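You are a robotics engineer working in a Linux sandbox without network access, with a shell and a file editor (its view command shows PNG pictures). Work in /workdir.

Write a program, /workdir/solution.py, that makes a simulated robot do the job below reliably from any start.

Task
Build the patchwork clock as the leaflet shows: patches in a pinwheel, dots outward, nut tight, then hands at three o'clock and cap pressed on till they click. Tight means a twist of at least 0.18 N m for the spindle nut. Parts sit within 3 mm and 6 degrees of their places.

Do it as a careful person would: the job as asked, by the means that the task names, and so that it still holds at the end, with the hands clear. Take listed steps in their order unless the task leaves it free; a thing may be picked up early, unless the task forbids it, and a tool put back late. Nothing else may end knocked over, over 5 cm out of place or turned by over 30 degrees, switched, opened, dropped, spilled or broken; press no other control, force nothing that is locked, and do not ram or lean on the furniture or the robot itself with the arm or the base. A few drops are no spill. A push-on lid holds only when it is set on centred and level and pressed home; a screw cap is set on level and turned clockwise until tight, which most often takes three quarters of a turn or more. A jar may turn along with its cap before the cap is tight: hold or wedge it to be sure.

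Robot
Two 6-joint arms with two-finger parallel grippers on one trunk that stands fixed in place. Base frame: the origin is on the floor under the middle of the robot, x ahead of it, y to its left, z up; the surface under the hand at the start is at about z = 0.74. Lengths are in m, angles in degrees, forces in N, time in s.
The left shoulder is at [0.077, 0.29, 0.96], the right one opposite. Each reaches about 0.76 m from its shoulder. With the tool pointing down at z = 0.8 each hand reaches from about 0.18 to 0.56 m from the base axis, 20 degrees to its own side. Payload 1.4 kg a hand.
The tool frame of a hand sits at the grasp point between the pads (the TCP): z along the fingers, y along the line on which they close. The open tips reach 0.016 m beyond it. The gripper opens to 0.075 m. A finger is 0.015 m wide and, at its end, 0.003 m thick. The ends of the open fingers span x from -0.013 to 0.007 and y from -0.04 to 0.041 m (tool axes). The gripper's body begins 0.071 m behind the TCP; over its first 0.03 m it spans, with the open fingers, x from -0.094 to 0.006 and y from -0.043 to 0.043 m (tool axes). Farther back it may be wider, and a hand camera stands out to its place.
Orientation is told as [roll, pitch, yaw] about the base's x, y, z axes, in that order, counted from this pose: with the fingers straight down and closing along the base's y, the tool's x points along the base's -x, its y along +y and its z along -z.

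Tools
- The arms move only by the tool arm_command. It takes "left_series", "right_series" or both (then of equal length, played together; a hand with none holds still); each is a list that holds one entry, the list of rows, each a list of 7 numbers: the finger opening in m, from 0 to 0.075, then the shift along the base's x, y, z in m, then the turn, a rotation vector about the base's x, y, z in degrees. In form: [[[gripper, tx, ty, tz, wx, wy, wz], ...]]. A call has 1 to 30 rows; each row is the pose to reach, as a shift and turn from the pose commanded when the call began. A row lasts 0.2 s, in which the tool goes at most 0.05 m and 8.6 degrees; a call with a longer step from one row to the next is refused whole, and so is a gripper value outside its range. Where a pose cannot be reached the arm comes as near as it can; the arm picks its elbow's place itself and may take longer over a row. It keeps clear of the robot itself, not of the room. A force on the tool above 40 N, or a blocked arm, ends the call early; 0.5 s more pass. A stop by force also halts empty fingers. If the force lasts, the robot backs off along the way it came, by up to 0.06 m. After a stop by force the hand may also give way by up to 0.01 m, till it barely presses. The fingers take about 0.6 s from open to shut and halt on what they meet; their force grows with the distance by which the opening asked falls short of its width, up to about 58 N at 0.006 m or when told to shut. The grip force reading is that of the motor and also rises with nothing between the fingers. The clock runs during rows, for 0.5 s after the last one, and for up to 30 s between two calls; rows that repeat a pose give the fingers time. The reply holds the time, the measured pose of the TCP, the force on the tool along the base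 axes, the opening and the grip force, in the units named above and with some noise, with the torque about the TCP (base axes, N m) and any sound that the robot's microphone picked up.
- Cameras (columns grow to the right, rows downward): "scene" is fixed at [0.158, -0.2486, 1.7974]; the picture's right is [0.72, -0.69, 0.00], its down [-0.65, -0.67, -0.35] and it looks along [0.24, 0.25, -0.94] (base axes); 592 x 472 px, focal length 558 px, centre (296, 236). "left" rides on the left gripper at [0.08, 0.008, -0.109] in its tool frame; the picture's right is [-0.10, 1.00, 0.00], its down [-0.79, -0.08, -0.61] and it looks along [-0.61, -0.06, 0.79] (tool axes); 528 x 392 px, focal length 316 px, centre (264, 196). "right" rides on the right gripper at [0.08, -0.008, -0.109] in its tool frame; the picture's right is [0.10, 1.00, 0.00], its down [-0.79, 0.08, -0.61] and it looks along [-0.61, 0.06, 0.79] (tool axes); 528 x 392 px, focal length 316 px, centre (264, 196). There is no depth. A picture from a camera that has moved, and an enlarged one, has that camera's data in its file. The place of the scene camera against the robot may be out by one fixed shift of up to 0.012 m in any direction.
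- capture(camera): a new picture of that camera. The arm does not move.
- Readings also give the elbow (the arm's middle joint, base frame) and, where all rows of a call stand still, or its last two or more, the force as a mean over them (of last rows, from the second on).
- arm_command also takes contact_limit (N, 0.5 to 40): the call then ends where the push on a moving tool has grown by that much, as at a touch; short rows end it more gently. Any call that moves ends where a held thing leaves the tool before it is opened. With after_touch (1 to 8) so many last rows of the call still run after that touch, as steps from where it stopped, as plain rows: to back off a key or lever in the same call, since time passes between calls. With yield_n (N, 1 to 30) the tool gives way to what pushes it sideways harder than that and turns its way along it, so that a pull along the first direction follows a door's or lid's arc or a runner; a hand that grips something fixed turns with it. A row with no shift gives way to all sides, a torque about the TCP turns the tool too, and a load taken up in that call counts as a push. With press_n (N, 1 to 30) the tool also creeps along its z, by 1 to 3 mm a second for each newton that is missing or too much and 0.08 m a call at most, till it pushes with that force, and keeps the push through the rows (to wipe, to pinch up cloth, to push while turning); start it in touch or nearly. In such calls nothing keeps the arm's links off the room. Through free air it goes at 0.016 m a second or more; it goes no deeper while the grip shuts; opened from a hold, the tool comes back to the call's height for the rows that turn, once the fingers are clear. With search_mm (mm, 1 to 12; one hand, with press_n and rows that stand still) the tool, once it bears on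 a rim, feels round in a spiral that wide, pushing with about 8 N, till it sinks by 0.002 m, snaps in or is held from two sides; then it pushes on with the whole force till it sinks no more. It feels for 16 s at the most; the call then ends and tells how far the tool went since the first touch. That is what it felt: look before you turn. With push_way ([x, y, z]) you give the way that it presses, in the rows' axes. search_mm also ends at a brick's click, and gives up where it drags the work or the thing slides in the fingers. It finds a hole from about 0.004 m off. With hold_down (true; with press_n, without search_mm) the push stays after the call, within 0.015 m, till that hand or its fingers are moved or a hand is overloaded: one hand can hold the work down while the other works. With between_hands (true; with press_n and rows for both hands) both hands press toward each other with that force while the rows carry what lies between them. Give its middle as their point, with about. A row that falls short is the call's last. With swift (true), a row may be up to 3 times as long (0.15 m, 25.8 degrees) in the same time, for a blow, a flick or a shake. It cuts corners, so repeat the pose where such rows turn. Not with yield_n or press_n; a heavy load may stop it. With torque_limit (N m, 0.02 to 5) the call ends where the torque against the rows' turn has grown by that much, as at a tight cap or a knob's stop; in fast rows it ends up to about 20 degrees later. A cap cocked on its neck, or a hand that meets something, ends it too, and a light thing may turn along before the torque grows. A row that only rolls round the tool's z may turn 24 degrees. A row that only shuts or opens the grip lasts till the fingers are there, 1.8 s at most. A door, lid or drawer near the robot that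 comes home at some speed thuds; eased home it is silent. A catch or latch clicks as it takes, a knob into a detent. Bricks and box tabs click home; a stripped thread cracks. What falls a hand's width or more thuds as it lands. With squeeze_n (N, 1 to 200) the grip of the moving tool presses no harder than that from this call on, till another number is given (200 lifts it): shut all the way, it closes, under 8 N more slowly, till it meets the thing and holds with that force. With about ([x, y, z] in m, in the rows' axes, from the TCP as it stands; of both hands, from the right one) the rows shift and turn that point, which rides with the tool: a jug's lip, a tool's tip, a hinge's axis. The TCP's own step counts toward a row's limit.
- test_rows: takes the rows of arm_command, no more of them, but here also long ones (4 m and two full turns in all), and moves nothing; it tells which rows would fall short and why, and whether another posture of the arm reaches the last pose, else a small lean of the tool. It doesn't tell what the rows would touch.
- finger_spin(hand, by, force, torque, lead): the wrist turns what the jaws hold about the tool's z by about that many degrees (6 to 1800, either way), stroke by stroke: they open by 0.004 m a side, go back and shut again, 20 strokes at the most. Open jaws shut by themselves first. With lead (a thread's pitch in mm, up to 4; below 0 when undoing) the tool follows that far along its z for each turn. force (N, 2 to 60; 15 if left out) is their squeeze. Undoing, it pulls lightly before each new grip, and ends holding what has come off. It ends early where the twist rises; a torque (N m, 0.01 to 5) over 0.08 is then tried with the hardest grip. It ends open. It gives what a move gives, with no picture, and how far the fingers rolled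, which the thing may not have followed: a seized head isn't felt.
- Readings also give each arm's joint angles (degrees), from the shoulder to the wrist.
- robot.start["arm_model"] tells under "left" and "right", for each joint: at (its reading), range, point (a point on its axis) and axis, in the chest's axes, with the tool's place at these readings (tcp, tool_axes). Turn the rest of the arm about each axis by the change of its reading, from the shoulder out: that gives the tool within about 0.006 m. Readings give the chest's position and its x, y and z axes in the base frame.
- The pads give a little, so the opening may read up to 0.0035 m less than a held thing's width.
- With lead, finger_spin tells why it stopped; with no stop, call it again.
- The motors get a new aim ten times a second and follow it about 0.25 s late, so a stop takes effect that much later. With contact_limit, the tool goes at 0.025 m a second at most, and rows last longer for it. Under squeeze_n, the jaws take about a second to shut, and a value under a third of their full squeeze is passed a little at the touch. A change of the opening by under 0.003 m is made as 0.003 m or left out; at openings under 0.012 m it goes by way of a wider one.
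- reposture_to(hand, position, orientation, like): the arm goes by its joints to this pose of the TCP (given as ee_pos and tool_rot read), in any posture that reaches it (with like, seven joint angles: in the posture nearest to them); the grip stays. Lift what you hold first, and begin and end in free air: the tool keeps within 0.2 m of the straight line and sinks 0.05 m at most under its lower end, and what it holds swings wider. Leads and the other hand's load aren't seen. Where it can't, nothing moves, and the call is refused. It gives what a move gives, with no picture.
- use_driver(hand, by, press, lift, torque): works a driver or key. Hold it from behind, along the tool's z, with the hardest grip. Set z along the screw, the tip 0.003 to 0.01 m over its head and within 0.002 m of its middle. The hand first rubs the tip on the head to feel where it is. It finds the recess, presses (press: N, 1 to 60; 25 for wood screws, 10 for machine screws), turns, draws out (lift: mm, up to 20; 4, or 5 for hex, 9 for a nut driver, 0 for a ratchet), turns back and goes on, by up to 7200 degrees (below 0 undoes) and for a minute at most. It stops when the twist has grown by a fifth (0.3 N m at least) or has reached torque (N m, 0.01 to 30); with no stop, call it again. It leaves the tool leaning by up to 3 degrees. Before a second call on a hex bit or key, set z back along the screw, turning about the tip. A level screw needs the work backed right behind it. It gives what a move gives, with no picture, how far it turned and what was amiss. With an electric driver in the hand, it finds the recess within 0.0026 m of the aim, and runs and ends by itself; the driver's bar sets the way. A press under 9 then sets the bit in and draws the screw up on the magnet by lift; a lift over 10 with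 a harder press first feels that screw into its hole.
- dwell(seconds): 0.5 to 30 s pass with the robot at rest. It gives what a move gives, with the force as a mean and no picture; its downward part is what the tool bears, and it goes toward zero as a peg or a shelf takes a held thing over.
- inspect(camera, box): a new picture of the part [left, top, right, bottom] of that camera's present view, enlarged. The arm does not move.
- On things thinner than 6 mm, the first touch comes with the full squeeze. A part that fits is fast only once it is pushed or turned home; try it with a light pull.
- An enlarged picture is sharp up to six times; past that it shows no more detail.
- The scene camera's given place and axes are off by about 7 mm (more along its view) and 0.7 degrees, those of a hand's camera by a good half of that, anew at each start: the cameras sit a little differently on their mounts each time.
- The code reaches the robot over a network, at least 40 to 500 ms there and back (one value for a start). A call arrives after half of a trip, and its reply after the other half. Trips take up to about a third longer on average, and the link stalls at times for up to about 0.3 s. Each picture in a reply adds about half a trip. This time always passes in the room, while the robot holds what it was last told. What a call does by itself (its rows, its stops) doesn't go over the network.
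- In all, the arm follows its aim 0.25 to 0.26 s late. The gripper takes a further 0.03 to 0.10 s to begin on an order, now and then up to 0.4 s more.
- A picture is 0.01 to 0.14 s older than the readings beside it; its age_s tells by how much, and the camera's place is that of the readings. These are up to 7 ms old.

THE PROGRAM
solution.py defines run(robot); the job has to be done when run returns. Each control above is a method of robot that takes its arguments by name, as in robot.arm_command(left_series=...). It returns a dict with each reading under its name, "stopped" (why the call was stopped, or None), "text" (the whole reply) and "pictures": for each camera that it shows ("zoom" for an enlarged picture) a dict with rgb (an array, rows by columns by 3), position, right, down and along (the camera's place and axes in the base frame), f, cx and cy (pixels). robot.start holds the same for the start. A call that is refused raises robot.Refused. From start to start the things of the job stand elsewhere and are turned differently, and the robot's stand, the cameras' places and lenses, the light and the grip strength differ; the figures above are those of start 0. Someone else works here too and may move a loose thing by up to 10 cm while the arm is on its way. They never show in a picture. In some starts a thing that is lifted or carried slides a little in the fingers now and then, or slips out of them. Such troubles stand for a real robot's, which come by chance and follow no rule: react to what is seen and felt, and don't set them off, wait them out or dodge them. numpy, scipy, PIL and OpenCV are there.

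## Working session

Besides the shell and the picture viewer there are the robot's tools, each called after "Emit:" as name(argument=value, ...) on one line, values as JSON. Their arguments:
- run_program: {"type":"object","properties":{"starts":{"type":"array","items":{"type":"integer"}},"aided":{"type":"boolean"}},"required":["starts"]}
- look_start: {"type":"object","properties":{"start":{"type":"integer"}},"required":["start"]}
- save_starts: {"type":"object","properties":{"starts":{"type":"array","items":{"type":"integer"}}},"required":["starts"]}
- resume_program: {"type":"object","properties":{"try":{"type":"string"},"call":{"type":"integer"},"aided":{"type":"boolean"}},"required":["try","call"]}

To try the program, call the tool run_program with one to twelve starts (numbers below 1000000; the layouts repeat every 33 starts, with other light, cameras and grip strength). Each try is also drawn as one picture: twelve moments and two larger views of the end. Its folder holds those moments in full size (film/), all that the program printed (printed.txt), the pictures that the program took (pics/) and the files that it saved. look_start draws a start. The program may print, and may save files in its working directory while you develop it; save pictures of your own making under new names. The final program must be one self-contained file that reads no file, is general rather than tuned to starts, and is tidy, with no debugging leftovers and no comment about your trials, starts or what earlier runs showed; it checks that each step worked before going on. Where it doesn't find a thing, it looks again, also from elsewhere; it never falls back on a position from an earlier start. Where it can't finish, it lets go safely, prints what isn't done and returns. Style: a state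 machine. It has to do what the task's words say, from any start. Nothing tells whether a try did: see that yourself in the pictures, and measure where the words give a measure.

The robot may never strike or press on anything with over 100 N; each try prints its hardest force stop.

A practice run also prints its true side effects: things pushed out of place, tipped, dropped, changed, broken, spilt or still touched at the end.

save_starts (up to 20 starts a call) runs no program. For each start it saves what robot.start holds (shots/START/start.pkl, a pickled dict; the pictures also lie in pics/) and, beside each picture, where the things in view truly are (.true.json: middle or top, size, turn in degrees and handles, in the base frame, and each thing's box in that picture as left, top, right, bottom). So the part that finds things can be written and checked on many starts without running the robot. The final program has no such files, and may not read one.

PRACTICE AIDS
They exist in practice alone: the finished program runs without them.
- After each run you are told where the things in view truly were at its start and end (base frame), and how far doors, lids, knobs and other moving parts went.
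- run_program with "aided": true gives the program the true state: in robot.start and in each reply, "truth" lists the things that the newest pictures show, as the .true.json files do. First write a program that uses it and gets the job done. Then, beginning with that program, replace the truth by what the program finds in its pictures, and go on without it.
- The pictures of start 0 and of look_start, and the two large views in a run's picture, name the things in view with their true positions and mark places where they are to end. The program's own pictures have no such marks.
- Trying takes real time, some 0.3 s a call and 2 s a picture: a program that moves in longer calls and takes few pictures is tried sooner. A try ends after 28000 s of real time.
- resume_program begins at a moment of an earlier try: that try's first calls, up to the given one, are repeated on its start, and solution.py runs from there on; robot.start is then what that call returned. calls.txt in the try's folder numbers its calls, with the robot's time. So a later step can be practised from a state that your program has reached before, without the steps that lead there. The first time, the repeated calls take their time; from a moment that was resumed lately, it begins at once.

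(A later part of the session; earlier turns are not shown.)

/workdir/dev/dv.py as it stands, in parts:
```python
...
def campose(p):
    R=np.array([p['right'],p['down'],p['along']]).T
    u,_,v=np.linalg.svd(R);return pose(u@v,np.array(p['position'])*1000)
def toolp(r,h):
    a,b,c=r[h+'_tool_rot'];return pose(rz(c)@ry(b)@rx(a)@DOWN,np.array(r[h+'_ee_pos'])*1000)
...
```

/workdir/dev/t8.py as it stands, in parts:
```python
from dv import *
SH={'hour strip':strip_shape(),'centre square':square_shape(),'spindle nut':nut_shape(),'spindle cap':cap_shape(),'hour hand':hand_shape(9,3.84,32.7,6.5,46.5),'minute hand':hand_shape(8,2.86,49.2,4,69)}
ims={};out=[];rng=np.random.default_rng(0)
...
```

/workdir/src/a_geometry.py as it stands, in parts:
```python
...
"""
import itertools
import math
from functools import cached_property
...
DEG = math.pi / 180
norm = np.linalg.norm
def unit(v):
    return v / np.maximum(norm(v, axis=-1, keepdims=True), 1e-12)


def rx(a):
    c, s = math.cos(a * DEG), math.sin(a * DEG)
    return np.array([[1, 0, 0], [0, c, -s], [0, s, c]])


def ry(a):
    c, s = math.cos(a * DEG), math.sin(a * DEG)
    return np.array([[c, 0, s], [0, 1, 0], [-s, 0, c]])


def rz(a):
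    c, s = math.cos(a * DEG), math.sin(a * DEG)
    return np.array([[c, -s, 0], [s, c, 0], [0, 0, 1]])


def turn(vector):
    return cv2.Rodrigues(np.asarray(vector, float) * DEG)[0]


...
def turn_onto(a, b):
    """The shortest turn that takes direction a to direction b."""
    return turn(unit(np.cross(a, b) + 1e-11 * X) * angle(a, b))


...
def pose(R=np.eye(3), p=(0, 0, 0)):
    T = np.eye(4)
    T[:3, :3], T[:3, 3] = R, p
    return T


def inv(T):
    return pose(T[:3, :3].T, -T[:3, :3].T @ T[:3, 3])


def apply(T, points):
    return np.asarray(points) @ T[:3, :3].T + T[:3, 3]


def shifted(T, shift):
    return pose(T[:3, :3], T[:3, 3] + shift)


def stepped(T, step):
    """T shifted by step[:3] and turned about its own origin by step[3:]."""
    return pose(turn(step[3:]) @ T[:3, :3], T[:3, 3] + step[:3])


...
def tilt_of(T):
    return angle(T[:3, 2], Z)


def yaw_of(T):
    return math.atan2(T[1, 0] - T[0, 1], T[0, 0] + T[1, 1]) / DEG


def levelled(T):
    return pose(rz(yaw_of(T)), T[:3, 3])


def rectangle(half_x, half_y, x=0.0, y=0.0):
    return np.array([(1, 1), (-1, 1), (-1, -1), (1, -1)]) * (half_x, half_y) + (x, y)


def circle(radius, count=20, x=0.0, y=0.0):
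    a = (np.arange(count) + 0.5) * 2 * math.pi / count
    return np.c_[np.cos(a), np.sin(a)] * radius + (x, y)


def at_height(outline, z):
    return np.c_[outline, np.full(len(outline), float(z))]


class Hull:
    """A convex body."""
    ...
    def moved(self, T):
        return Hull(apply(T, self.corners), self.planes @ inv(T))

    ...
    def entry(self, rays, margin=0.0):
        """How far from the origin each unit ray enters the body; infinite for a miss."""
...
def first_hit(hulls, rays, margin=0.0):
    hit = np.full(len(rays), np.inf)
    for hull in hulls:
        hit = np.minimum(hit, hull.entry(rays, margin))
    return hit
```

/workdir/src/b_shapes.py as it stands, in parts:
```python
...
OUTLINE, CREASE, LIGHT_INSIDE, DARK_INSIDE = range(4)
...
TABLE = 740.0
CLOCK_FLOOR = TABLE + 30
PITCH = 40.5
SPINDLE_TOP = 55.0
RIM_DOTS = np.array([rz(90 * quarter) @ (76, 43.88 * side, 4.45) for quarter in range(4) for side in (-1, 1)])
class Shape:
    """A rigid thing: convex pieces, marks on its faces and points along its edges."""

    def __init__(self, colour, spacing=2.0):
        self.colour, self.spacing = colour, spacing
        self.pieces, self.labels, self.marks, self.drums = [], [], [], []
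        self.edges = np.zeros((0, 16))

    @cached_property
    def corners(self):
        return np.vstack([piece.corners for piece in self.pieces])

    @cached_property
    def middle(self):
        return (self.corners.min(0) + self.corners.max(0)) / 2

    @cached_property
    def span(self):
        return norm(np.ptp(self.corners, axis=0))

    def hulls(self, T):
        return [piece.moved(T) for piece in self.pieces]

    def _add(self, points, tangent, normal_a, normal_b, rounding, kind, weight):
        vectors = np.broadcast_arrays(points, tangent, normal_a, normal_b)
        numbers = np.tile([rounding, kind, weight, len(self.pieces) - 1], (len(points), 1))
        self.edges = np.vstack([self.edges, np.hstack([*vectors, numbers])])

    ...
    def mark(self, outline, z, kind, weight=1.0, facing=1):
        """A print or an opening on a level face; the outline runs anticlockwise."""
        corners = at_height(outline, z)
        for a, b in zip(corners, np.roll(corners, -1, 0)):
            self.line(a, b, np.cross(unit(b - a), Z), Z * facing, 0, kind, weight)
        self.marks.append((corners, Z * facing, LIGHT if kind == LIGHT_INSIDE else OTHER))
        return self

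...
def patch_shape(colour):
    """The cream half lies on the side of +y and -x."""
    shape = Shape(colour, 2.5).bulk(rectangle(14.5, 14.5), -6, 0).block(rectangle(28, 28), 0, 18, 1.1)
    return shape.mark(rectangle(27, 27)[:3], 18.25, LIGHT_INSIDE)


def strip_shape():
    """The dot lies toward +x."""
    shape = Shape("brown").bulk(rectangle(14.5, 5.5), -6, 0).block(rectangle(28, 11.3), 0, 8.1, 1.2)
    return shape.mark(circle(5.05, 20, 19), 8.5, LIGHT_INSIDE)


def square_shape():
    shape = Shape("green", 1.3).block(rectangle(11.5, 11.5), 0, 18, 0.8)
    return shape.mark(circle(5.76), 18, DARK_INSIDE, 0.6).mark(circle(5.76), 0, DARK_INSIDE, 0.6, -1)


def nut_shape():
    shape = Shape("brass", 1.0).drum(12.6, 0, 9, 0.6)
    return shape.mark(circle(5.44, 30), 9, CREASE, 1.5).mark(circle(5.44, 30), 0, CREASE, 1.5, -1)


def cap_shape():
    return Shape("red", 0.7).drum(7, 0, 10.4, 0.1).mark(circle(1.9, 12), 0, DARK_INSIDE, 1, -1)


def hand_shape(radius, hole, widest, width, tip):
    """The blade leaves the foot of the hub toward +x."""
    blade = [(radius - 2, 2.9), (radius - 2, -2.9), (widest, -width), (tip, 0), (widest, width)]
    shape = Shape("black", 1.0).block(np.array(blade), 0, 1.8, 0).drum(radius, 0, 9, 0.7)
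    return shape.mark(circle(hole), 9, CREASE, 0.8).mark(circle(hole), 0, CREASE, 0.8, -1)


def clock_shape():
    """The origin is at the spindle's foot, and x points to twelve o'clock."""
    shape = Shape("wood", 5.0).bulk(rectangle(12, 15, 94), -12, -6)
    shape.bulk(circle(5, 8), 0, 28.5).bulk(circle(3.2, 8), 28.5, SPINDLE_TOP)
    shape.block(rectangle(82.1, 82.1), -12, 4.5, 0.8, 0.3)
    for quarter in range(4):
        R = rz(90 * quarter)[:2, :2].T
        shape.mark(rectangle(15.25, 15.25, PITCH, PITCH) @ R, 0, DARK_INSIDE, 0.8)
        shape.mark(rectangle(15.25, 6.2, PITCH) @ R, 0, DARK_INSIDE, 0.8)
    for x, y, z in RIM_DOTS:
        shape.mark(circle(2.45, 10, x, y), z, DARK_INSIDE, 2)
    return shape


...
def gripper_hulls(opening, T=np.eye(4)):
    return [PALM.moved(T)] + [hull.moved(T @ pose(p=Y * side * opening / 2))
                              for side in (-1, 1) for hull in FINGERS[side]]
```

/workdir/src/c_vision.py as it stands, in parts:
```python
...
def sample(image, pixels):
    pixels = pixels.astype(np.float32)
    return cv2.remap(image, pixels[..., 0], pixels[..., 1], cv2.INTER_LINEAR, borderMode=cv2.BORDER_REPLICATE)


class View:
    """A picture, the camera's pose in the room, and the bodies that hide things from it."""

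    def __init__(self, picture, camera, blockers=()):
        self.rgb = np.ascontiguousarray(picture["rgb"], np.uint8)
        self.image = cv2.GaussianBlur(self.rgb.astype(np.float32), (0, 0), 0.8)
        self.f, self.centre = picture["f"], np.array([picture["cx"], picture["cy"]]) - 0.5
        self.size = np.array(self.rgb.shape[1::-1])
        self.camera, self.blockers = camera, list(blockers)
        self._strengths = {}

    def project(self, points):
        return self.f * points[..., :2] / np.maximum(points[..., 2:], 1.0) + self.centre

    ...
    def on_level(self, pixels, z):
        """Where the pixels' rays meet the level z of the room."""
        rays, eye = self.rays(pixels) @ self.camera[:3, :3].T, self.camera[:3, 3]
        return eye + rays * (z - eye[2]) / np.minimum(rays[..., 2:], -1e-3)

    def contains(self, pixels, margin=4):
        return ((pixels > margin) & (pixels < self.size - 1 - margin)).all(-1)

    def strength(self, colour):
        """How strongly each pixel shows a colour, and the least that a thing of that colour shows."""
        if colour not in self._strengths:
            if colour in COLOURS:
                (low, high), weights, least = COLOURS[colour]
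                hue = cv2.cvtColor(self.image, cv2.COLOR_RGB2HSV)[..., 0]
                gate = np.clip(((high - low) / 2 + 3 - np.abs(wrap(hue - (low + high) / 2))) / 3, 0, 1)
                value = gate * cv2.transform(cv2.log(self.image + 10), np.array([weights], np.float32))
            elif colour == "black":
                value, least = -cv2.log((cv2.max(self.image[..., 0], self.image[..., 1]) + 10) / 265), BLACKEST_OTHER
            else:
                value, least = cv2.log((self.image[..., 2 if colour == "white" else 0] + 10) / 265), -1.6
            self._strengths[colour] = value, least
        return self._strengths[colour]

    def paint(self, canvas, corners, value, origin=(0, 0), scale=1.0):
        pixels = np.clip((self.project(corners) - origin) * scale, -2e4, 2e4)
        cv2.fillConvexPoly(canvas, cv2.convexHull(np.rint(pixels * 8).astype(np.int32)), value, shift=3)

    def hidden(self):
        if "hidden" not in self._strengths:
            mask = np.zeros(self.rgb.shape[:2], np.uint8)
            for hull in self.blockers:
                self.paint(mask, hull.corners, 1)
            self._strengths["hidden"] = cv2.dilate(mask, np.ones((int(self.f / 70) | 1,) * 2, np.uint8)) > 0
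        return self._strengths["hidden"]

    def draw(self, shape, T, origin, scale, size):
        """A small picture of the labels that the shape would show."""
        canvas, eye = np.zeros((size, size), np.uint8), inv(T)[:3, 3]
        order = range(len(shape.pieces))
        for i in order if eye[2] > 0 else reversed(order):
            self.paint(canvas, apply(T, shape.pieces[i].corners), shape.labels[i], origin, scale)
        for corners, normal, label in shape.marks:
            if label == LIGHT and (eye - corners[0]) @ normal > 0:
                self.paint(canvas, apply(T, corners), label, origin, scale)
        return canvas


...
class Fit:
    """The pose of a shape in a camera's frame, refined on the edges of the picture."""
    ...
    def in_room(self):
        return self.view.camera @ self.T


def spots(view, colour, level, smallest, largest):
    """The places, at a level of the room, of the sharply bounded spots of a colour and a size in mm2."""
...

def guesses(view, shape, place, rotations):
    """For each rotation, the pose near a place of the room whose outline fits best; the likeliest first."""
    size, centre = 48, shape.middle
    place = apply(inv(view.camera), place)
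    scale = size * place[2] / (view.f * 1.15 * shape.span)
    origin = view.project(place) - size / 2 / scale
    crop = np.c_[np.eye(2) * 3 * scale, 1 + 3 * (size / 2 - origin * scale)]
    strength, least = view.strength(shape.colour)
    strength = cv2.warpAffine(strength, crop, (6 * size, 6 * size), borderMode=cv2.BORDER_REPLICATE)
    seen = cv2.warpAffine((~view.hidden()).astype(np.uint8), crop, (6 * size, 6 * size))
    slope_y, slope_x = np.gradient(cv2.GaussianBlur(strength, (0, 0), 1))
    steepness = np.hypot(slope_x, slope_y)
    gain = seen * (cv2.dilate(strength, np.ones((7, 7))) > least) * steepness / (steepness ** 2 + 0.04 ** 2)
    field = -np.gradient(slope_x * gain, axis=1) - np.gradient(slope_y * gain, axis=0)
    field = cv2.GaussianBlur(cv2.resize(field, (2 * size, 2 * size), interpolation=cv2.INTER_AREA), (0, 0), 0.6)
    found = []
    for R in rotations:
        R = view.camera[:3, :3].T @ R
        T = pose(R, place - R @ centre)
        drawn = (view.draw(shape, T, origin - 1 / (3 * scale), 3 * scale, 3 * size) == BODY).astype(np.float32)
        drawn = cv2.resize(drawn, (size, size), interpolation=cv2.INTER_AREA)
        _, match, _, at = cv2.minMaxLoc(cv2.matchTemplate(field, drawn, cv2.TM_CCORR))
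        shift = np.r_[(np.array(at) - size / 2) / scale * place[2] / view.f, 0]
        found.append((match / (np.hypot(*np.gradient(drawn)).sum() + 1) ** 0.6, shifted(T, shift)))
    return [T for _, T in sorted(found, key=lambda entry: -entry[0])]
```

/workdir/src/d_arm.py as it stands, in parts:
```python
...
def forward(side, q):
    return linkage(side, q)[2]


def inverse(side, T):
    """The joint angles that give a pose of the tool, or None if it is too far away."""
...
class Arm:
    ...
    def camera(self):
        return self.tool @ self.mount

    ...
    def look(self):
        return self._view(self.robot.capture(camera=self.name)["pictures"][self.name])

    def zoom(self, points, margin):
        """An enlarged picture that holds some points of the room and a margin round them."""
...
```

View /workdir/dev/m1.png

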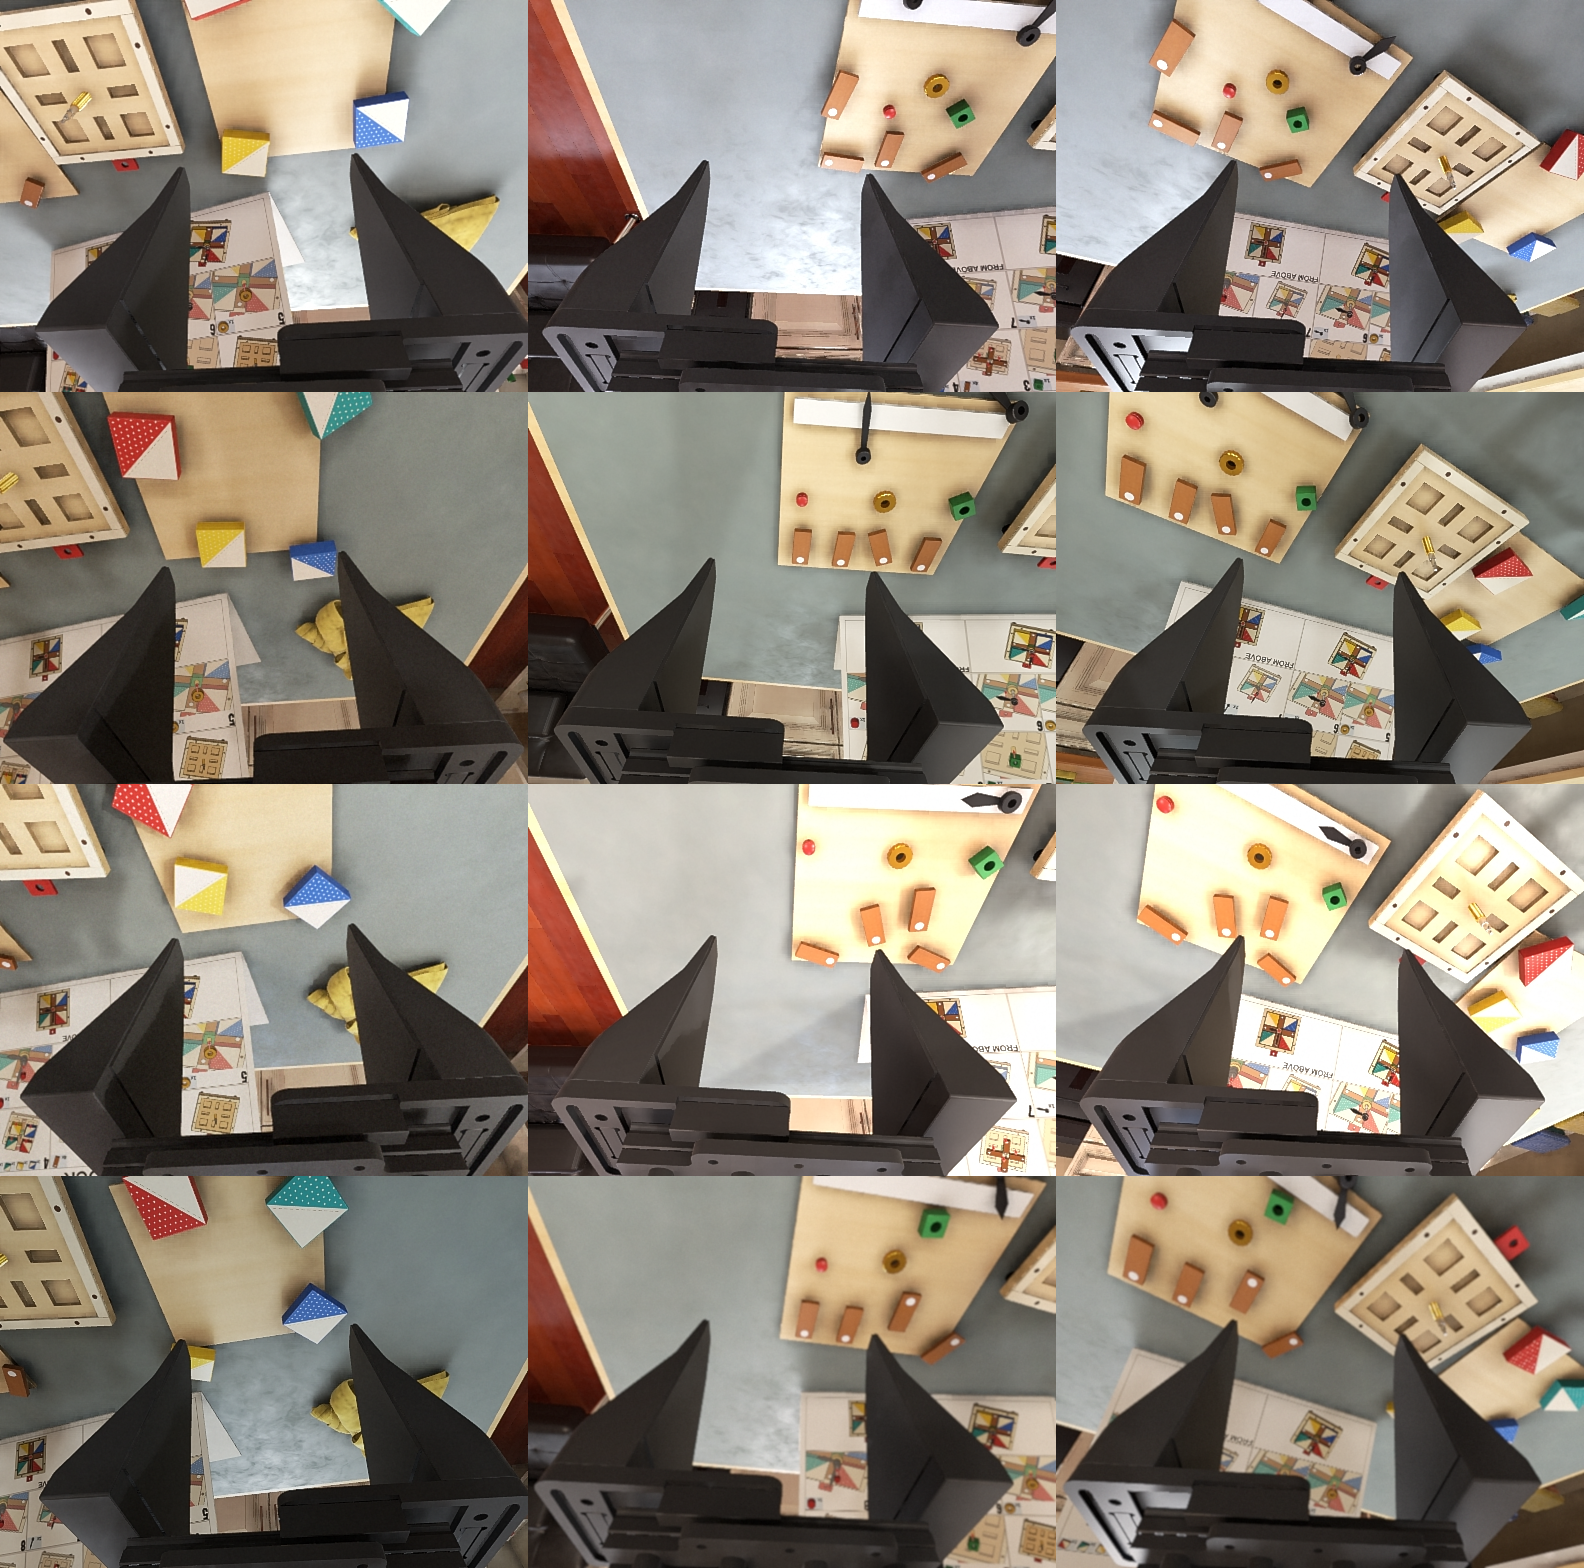

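```bash
cd /workdir && python3 - <<'E'
s=open('src/c_vision.py').read()
old=s[s.index("    slope_y, slope_x = np.gradient(cv2.Gauss"):s.index("    field = cv2.GaussianBlur(cv2.resize(field")]
s=s.replace(old,"    field = edge_field(strength, seen * (cv2.dilate(strength, np.ones((7, 7))) > least), 0.04)\n")
s=s.replace("def guesses(",'''def edge_field(strength, seen, faint):
    """A field whose sum over a region tells how well sharp edges enclose it."""
    slope_y, slope_x = np.gradient(cv2.GaussianBlur(strength, (0, 0), 1))
    steepness = np.hypot(slope_x, slope_y)
    gain = seen * steepness / (steepness ** 2 + faint ** 2)
    return -np.gradient(slope_x * gain, axis=1) - np.gradient(slope_y * gain, axis=0)


def guesses(''')
s+='''

def polished(fit):
    """The best of a fit and of new fits begun near it."""
    for slack, step in zip((6, 3, 3, 3, 3, 1.5), (np.zeros(3), 7 * X, -7 * X, 7 * Y, -7 * Y, np.zeros(3))):
        if fit.score < 0.85:
            fit = max(fit, Fit(fit.view, fit.shape, stepped(fit.T, np.r_[0, 0, 0, step]), slack), key=by_score)
    return fit


def by_score(fit):
    return fit.score


def dark_dots(view):
    """The pixels of small dark dots on a light ground."""
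    grey = view.image[..., 0]
    ground = cv2.morphologyEx(grey, cv2.MORPH_CLOSE, np.ones((15, 15), np.uint8))
    mask = ((grey < 0.72 * ground) & (ground > 110) & ~view.hidden()).astype(np.uint8)
    _, _, boxes, middles = cv2.connectedComponentsWithStats(mask)
    width, height, area = boxes[:, 2:].T
    return middles[(area > 2) & (area > 0.45 * width * height) & (np.maximum(width, height) < 16)]


def clock_fit(view, shape):
    """Finds the clock by the dots on its rim, but for a number of quarter turns."""
    pixels = dark_dots(view)
    places = view.on_level(pixels, CLOCK_FLOOR + RIM_DOTS[0, 2])
    pixels, seen = pixels[on_bench(places)], places[on_bench(places), :2] @ (1, 1j)
    model, found = RIM_DOTS[:, :2] @ (1, 1j), {}
    for (a, b), (i, j) in itertools.product(itertools.permutations(seen, 2), [(0, 1), (1, 2), (0, 2), (1, 3)]):
        factor = (b - a) / (model[j] - model[i])
        if 0.85 < abs(factor) < 1.15:
            gaps = np.abs((a + (model - model[i]) * factor)[:, None] - seen)
            near = gaps.min(1) < 9
            if near.sum() >= 4:
                found[frozenset(gaps.argmin(1)[near])] = RIM_DOTS[near], pixels[gaps.argmin(1)[near]]
    fits = []
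    for points, matched in sorted(found.values(), key=lambda entry: -len(entry[0]))[:4]:
        flat = (matched - view.centre) / view.f
        _, vectors, shifts, _ = cv2.solvePnPGeneric(points, flat, np.eye(3), None, flags=cv2.SOLVEPNP_IPPE)
        for vector, shift in zip(vectors, shifts):
            T = pose(turn(vector.ravel() / DEG), shift.ravel())
            if tilt_of(view.camera @ T) < 14 and abs((view.camera @ T)[2, 3] - CLOCK_FLOOR) < 50:
                fits.append(Fit(view, shape, T, 4))
    return max((fit for fit in fits if fit.score > 0.6), key=by_score, default=None)


def on_bench(points):
    """Whether points lie over the part of the table that is in front of the leaflet."""
    return (points[..., 0] > 160) & (points[..., 0] < 720) & (np.abs(points[..., 1]) < 580)
'''
s=s.replace('''    def draw(self, shape''','''    def shows(self, points):
        """Whether each point of the room is in the picture and not behind the gripper."""
        pixels = self.project(apply(inv(self.camera), points))
        column, row = np.clip(pixels, 0, self.size - 1).astype(int).T
        return self.contains(pixels) & ~self.hidden()[row, column]

    def colour_at(self, colour, points):
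        strength, least = self.strength(colour)
        return sample(strength, self.project(apply(inv(self.camera), points))[None])[0] > least

    def draw(self, shape''')
s=s.replace('''        self.camera, self.blockers = camera, list(blockers)
''','''        self.camera, self.gripper, self.blockers = camera, gripper, gripper
''').replace('def __init__(self, picture, camera, blockers=()):','def __init__(self, picture, camera, gripper):')
s=s.replace('''            for hull in self.blockers:
                self.paint(mask''','''            for hull in self.gripper:
                self.paint(mask''')
s=s.replace('''    def project(self, points):''','''    def behind(self, hulls):
        """The same view, allowing for more bodies of the room that hide things."""
        view, into_camera = copy.copy(self), inv(self.camera)
        view.blockers = self.gripper + [hull.moved(into_camera) for hull in hulls]
        return view

    def project(self, points):''')
s=s.replace('''self.image[..., 2 if colour == "white" else 0]''','''self.image[..., 0]''')
open('src/c_vision.py','w').write(s)
s=open('src/a_geometry.py').read()
s=s.replace('import itertools\n','import copy\nimport itertools\n')
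s+='''

from trace_dev import *  #DEV
'''
open('src/a_geometry.py','w').write(s)
s=open('src/b_shapes.py').read()
s=s.replace('''    def hulls(self, T):''','''    @cached_property
    def skin(self):
        """Points spread over the surface."""
        points = []
        for piece in self.pieces:
            low, high = piece.corners.reshape(2, -1, 3)
            for ring in np.linspace(low, high, int(norm(high[0] - low[0]) / 7) + 2):
                for a, b in zip(ring, np.roll(ring, -1, 0)):
                    points += list(np.linspace(a, b, int(norm(b - a) / 4) + 2)[1:])
        return np.array(points)

    def hulls(self, T):''')
s=s.replace('''    for x, y, z in RIM_DOTS:''','''    shape.mark(rectangle(70, 70), 4.5, DARK_INSIDE, 0.3)
    for x, y, z in RIM_DOTS:''')
open('src/b_shapes.py','w').write(s)
E
cat > src/trace_dev.py <<'E'
import numpy as np, cv2, os, time, pickle
np.set_printoptions(precision=2,suppress=True,linewidth=250)
TR={'f':None,'calls':0,'t':0,'n':0,'truth':{}}
def note(*a):
    if TR['f'] is None: TR['f']=open('trace.txt','w',buffering=1)
    print(f"[{TR['calls']}]",*[f'{x:.2f}' if isinstance(x,float) else x for x in a],file=TR['f'])
def heard(arm,reply):
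    TR['t']=reply.get('time_s')
    for l in reply['text'].split('\n'):
        if l and not l.startswith(('left_','right_','time_s','chest','left joints allow','right joints allow')): note('   TEXT',l[:400])
def show(tag,*fits,view=None):
    if not TR.get('pics'): return
    v=view or fits[0].view;im=v.rgb.copy()
    for k,f in enumerate(fits):
        e=f.edges
        for u,q,d in zip(e.pixels,e.quality,e.offset):
            im[int(round(u[1])),int(round(u[0]))]=c=(0,255,255) if q>.15 and abs(d)<1.5*f.noise else (255,0,255)
            if v.f>400: cv2.circle(im,tuple(int(x) for x in np.rint(u*8)),5,c,-1,cv2.LINE_AA,3)
    t=f"{TR['calls']} {tag} "+' '.join(f'{f.score:.2f}' for f in fits)
    cv2.putText(im,t,(3,385),0,.5,(0,0,0),3);cv2.putText(im,t,(3,385),0,.5,(255,255,255))
    os.makedirs('dbg',exist_ok=True);TR['n']+=1
    cv2.imwrite(f"dbg/{TR['calls']:04d}_{TR['n']%100:02d}_{tag.replace(' ','-')}.jpg",im[...,::-1],[cv2.IMWRITE_JPEG_QUALITY,90,cv2.IMWRITE_JPEG_SAMPLING_FACTOR,cv2.IMWRITE_JPEG_SAMPLING_FACTOR_444])
def keep(tag,**kw):
    if not TR.get('pics'): return
    os.makedirs('keep',exist_ok=True)
    for k,v in kw.items():
        if hasattr(v,'rgb'): kw[k]=dict(rgb=v.rgb,f=v.f,cx=v.centre[0]+.5,cy=v.centre[1]+.5,camera=v.camera,gripper=[(h.corners,h.planes) for h in v.gripper],blockers=[(h.corners,h.planes) for h in v.blockers])
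    pickle.dump(kw,open(f"keep/{TR['calls']:04d}_{tag.replace(' ','-')}.pkl",'wb'))
E
cat > src/e_world.py <<'E'
from d_arm import *  #DEV


# ---------------------------------------------------------------- the parts and the bench

class Part:
    """A part, where it is (None while that is unknown) and how it is gripped and seated."""

    def __init__(self, kind, name, shape, seats, tips, entry, symmetry=360):
        self.kind, self.name, self.shape = kind, name, shape
        self.seats = seats          # poses in the clock's frame, any of which will do
        self.tips = tips            # height of the fingertips over its foot
        self.entry = entry          # height over its seat at which it first meets the clock
        self.symmetry = symmetry    # the turn after which it looks the same; 0 if it is round
        self.body = shape.pieces[-1].corners
        self.T = self.on_clock = None
        self.done, self.attempts = False, 0

    def resting_rotations(self, tumbled):
        if tumbled:
            leans = [rx(90), rx(180)]
            if self.symmetry == 360:
                leans += [rx(-90), rx(135), rx(-135), ry(90), ry(-90), ry(18), ry(-18), rx(18), rx(-18)]
        elif self.kind == "hand":
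            leans = [rx(a) for a in (0, 40, -40, 90, -90, 180)] + [ry(20), ry(-25)]
        else:
            leans = [rx(a) for a in ((0, 43, -43) if self.kind == "strip" else (0,))]
        return [rz(yaw) @ lean for lean in leans for yaw in range(0, 360 if tumbled else self.symmetry or 1, 10)]

    def upright(self, T):
        """The square and the nut are alike on both faces."""
        if self.kind in ("square", "nut") and T[2, 2] < 0:
            return T @ pose(rx(180), 2 * self.shape.middle)
        return T


def parts_in_order():
    def seats(x, y, z, yaws):
        return [pose(rz(yaw), rz(yaw) @ (x, y, z)) for yaw in yaws]

    quarters, all_round = range(0, 360, 90), range(0, 360, 15)
    return [
        Part("square", "centre square", square_shape(), seats(0, 0, 0, quarters), 6, SPINDLE_TOP, 90),
        *[Part("strip", f"strip {i + 1}", strip_shape(), seats(PITCH, 0, 0, quarters), 1.5, 6) for i in range(4)],
        *[Part("patch", f"{colour} patch", patch_shape(colour), seats(PITCH, PITCH, 0, [-90 * i]), 9.5, 8)
          for i, colour in enumerate(("red", "teal", "yellow", "blue"))],
        Part("nut", "nut", nut_shape(), seats(0, 0, 18, all_round), 1.5, SPINDLE_TOP - 18, 0),
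        Part("hand", "hour hand", hand_shape(9, 3.84, 32.7, 6.5, 46.5), seats(0, 0, 29, [-90]), 1.5,
             SPINDLE_TOP - 29),
        Part("hand", "minute hand", hand_shape(8, 2.86, 49.2, 4, 69), seats(0, 0, 39, [0]), 1.5, SPINDLE_TOP - 39),
        Part("cap", "cap", cap_shape(), seats(0, 0, 49, all_round), 1.5, SPINDLE_TOP - 49, 0),
    ]


class Slab:
    """A level board or bar on which parts lie."""

    def __init__(self, T, half):
        self.T, self.half = T, np.array(half, float)
        across = [np.linspace(-half, half, int(half / 2) + 1) for half in self.half]
        self.skin = apply(T, at_height(np.array(list(itertools.product(*across))), 0))

    def level(self, points, margin):
        inside = (np.abs(apply(inv(self.T), points)[:, :2]) < self.half + margin).all(1)
        return np.where(inside, self.T[2, 3], TABLE)


class Bench:
    """What is known of the things on the table."""

    CELLS = np.mgrid[150:750:2.0, -550:600:2.0, TABLE + 6:TABLE + 7].T[0].swapaxes(0, 1)
    TAB = at_height(np.array(list(itertools.product((97, 101), (-10, -7, 7, 10)))), -7)

    def __init__(self):
        self.parts, self.clock_shape = parts_in_order(), clock_shape()
        self.clock, self.tab_votes = None, np.zeros(4)
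        self.slabs, self.board_edges = [], np.zeros((2, *self.CELLS.shape[:2]), np.float32)

    def pose_of(self, part):
        return part.T if part.on_clock is None else self.clock @ part.on_clock

    def bodies(self, but=None):
        things = [(part.shape, self.pose_of(part)) for part in self.parts] + [(self.clock_shape, self.clock)]
        return [(shape, T) for shape, T in things if T is not None and shape is not but]

    def hulls(self, but, near, radius=150):
        return [hull for shape, T in self.bodies(but) if norm(T[:3, 3] - near) < radius for hull in shape.hulls(T)]

    def obstacles(self, but=None):
        return np.vstack([apply(T, shape.skin) for shape, T in self.bodies(but)] + [slab.skin for slab in self.slabs])

    def level(self, points, margin=0.0):
        return np.max([np.full(len(points), TABLE)] + [slab.level(points, margin) for slab in self.slabs], axis=0)

    def over_clock(self, point, margin=0.0):
        return np.abs(apply(inv(self.clock), point)[:2]).max() < 82 + margin

    def free_seats(self, part):
        taken = [other.on_clock for other in self.parts if other.done and other.kind == part.kind == "strip"]
        return [seat for seat in part.seats if all(norm(seat[:3, 3] - T[:3, 3]) > 10 for T in taken)]

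    # The clock

    def track_clock(self, view, slack=5.0):
        """Fits the clock near where it is thought to be."""
        view = view.behind(self.hulls(self.clock_shape, self.clock[:3, 3]))
        fit = Fit(view, self.clock_shape, inv(view.camera) @ self.clock, slack, (slack, 1.0))
        show("clock", fit)  #DEV
        if fit.score < 0.55 or fit.share_seen < 0.06:
            return None
        self.clock = levelled(fit.in_room)
        return fit

    def find_clock(self, view):
        """Looks for the clock anywhere in a view."""
        fit = clock_fit(view, self.clock_shape)
        if fit:
            quarters = round(((0 if self.clock is None else yaw_of(self.clock)) - yaw_of(fit.in_room)) / 90)
            fit.T = fit.T @ pose(rz(90 * quarters))
            self.clock = levelled(fit.in_room)
        show("find clock", *[fit] if fit else [], view=view)  #DEV
        return fit

    def note_tab(self, fit):
        for quarter in range(4):
            points = apply(fit.in_room @ pose(rz(90 * quarter)), self.TAB)
            self.tab_votes[quarter] += (fit.view.shows(points) * (fit.view.colour_at("red", points) - 0.4)).mean()

    # The boards

    def note_boards(self, view):
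        cells = self.CELLS.reshape(-1, 3)
        image = sample(view.image, view.project(apply(inv(view.camera), self.CELLS))) + 10
        rays = unit(apply(inv(view.camera), cells))
        clock = self.clock_shape.pieces[-1].moved(inv(view.camera) @ self.clock)
        seen = (view.shows(cells) & np.isinf(clock.entry(rays, 3))).reshape(image.shape[:2])
        seen = cv2.erode(seen.astype(np.uint8), np.ones((5, 5), np.uint8))
        self.board_edges += edge_field(np.log(image[..., 0]) - 0.7 * np.log(image[..., 2]), seen, 0.02), seen

    def map_boards(self):
        """The patch board lies left of the clock; the parts board, with a bar along its near side, right of it."""
        field = cv2.GaussianBlur(self.board_edges[0] / (self.board_edges[1] + 0.5), (0, 0), 0.8)
        middles, self.slabs = self.CELLS[80:-80, 80:-80], []
        for half, side in ((100, 1), (115, -1)):
            found = []
            for yaw in range(-20, 21):
                outline = rectangle(half, half) @ rz(yaw)[:2, :2].T / 2 + 80
                drawn = cv2.fillConvexPoly(np.zeros((161, 161), np.float32),
                                           np.rint(outline[:, ::-1] * 8).astype(np.int32), 1, shift=3)
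                match = cv2.matchTemplate(field, drawn, cv2.TM_CCORR)
                match *= (middles[..., 1] - self.clock[1, 3]) * side > 80
                found.append((match.max(), yaw, tuple(middles.reshape(-1, 3)[match.argmax()])))
            _, yaw, middle = max(found)
            self.slabs.append(Slab(pose(rz(yaw), middle), (half, half)))
            note("board", max(found)[0], yaw, np.array(middle))  #DEV
        self.slabs.append(Slab(self.slabs[1].T @ pose(p=(-95, 0, 7)), (11, 101)))

    # The loose parts

    def scan(self, arm, tumbled=False):
        """Checks the things that an arm's camera shows, and looks there for the missing ones."""
        view = arm.look()
        if view.shows(apply(self.clock, RIM_DOTS)).sum() >= 4 and not self.track_clock(view):
            self.find_clock(view)
        for part in self.parts:
            if part.T is not None and part.on_clock is None and view.shows(apply(part.T, part.shape.corners)).all():
                behind = view.behind(self.hulls(part.shape, part.T[:3, 3]))
                fit = Fit(behind, part.shape, inv(view.camera) @ part.T, 5, (4, 3))
                if fit.score < 0.4 and fit.share_seen > 0.8:
                    note("lost", part.name, fit.score)  #DEV
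                    part.T = None
        for colour in dict.fromkeys(part.shape.colour for part in self.missing()):
            area = np.prod(np.ptp(self.missing(colour)[0].shape.corners, axis=0)[:2])
            places = spots(view, colour, TABLE + 14, 0.07 * area, 2.5 * area)
            for place in [place for place in places if on_bench(place) and not self.explained(view, place, colour)][:6]:
                if self.missing(colour) and not self.explained(view, place, colour):
                    self.identify(arm, place, self.missing(colour), tumbled)
        show("scan", view=view)  #DEV
        return view

    def missing(self, colour=None):
        return [part for part in self.parts if self.pose_of(part) is None and colour in (None, part.shape.colour)]

    def explained(self, view, place, colour):
        """Whether a spot of colour belongs to a thing that is known already."""
        hulls = [Hull(apply(T, shape.corners)) for shape, T in self.bodies(self.clock_shape)
                 if shape.colour == colour or not self.over_clock(T[:3, 3])]
        hulls += self.clock_shape.hulls(self.clock)[:3]
        into_camera = inv(view.camera)
        ray = unit(apply(into_camera, place))[None]
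        return np.isfinite(first_hit([hull.moved(into_camera) for hull in hulls], ray, 2))[0]

    def identify(self, arm, place, candidates, tumbled):
        """Takes a close look at a place and records the candidate that lies there, if any."""
        view = arm.zoom(place[None], 0.75 * max(part.shape.span for part in candidates) + 6)
        found = []
        for part in {part.shape.span: part for part in reversed(candidates)}.values():
            behind = view.behind(self.hulls(part.shape, place))
            for lean in {False, tumbled}:
                starts = guesses(view, part.shape, place, part.resting_rotations(lean))
                fits = [Fit(behind, part.shape, T, 3) for T in starts[:8 if lean or part.kind == "hand" else 3]]
                fit = max(fits, key=by_score)
                if fit.score > 0.3:
                    fit = polished(fit)
                    height = apply(fit.in_room, part.shape.corners)[:, 2].min() - TABLE
                    highest = 75 if self.over_clock(fit.in_room[:3, 3], 10) else 22
                    note("identify", part.name, lean, fit.score, fit.share_seen, height, fit.in_room[:3, 3], tilt_of(fit.in_room))  #DEV
                    if fit.share_seen > 0.7 and -9 < height < highest:
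                        found.append((fit.score - 0.05 * lean, fit, part))
        score, fit, part = max(found, key=lambda entry: entry[0], default=(0, None, None))
        show("identify " + candidates[0].name, *[fit] if fit else [], view=view)  #DEV
        if score > 0.5:
            part.T = self.rested(part, part.upright(fit.in_room), view.camera[:3, 3])

    def rested(self, part, T, eye):
        """A seen pose, moved along the line of sight until the part rests on what is under it."""
        if tilt_of(T) < 4:
            T = pose(turn_onto(T[:3, 2], Z) @ T[:3, :3], T[:3, 3])
        if not self.slabs or self.over_clock(T[:3, 3], 10):
            return T
        points, sight = apply(T, part.shape.skin), eye - T[:3, 3]
        rises = [(self.level(points, margin) - points[:, 2]).max() for margin in (-3, 3)]
        return shifted(T, sight / sight[2] * np.clip(np.clip(0, *rises), -7, 7))
E
cd dev; cat > t12.py <<'E'
from dv import *
from e_world import *
def mk(p):
    C=campose(p);h=p['cam']
    return View(p,C,gripper_hulls(p['r'][h+'_grip_width']*1000,inv(C)@toolp(p['r'],h)))
for f in sorted(glob.glob('../runs/012*/log.pkl')):
    L=[p for p in pickle.load(open(f,'rb')) if p['tag'] in('survey','view')];b=Bench();o=[];t=time.time()
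    for p in L:
        v=mk(p);fit=b.find_clock(v);o.append(f'{fit.score:.2f}' if fit else f'-{v.shows(apply(b.clock,RIM_DOTS)).sum() if b.clock is not None else "?"}-')
        if fit: b.note_tab(fit)
    print(f[8:20],*o,b.clock[:3,3],b.tab_votes,round(time.time()-t,1))
q=np.array([10,20,70,60,15,40.]);print(inverse(1,forward(1,q)))
E
python3 t12.py
```

```text
012_start0/l -?- 0.94 0.96 -3- 0.94 0.90 0.92 -0- -0- 0.89 -1- -6- 0.88 0.95 [440.16  72.89 763.14] [ 3.35 -2.   -2.   -3.  ] 1.4
012_start13/ -?- 0.95 0.94 0.91 0.95 0.96 0.93 -1- -2- 0.93 -2- 0.91 0.90 0.89 [418.2   52.39 767.55] [ 4.9  -1.82 -3.2  -2.25] 1.5
012_start23/ -?- -?- 0.96 0.95 0.96 0.97 -5- -1- -0- 0.94 -1- 0.95 0.94 0.93 [372.    64.89 771.84] [ 1.93 -2.15 -1.55 -3.2 ] 1.4
012_start29/ -?- 0.93 0.93 0.95 0.93 0.93 0.92 -1- -2- 0.90 -2- 0.84 0.94 0.92 [398.8   30.94 759.58] [-3.6  -3.15  4.5  -2.8 ] 1.2
012_start3/l -?- 0.93 0.93 -1- 0.96 0.94 0.94 -0- -4- 0.87 -0- 0.94 0.89 0.89 [499.49  61.41 776.4 ] [ 4.52 -3.   -2.5  -2.4 ] 1.5
012_start30/ -?- 0.94 0.94 -1- 0.88 0.85 0.92 -0- -3- 0.86 -0- 0.91 0.89 0.95 [506.95  38.21 768.95] [-3.4  -3.2   3.15 -2.8 ] 1.3
012_start5/l -?- 0.91 0.96 -2- 0.93 0.93 0.90 -0- -2- 0.86 -0- 0.86 0.89 0.90 [488.59 118.83 786.25] [ 2.9 -2.8 -2.  -3.2] 1.4
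012_start8/l -?- 0.94 0.96 0.92 0.93 0.93 0.90 -0- -0- -6- -0- 0.86 0.83 0.87 [511.45 162.42 765.75] [ 1.85 -3.2  -2.6  -3.4 ] 1.4
[10. 20. 70. 60. 15. 40.]
```

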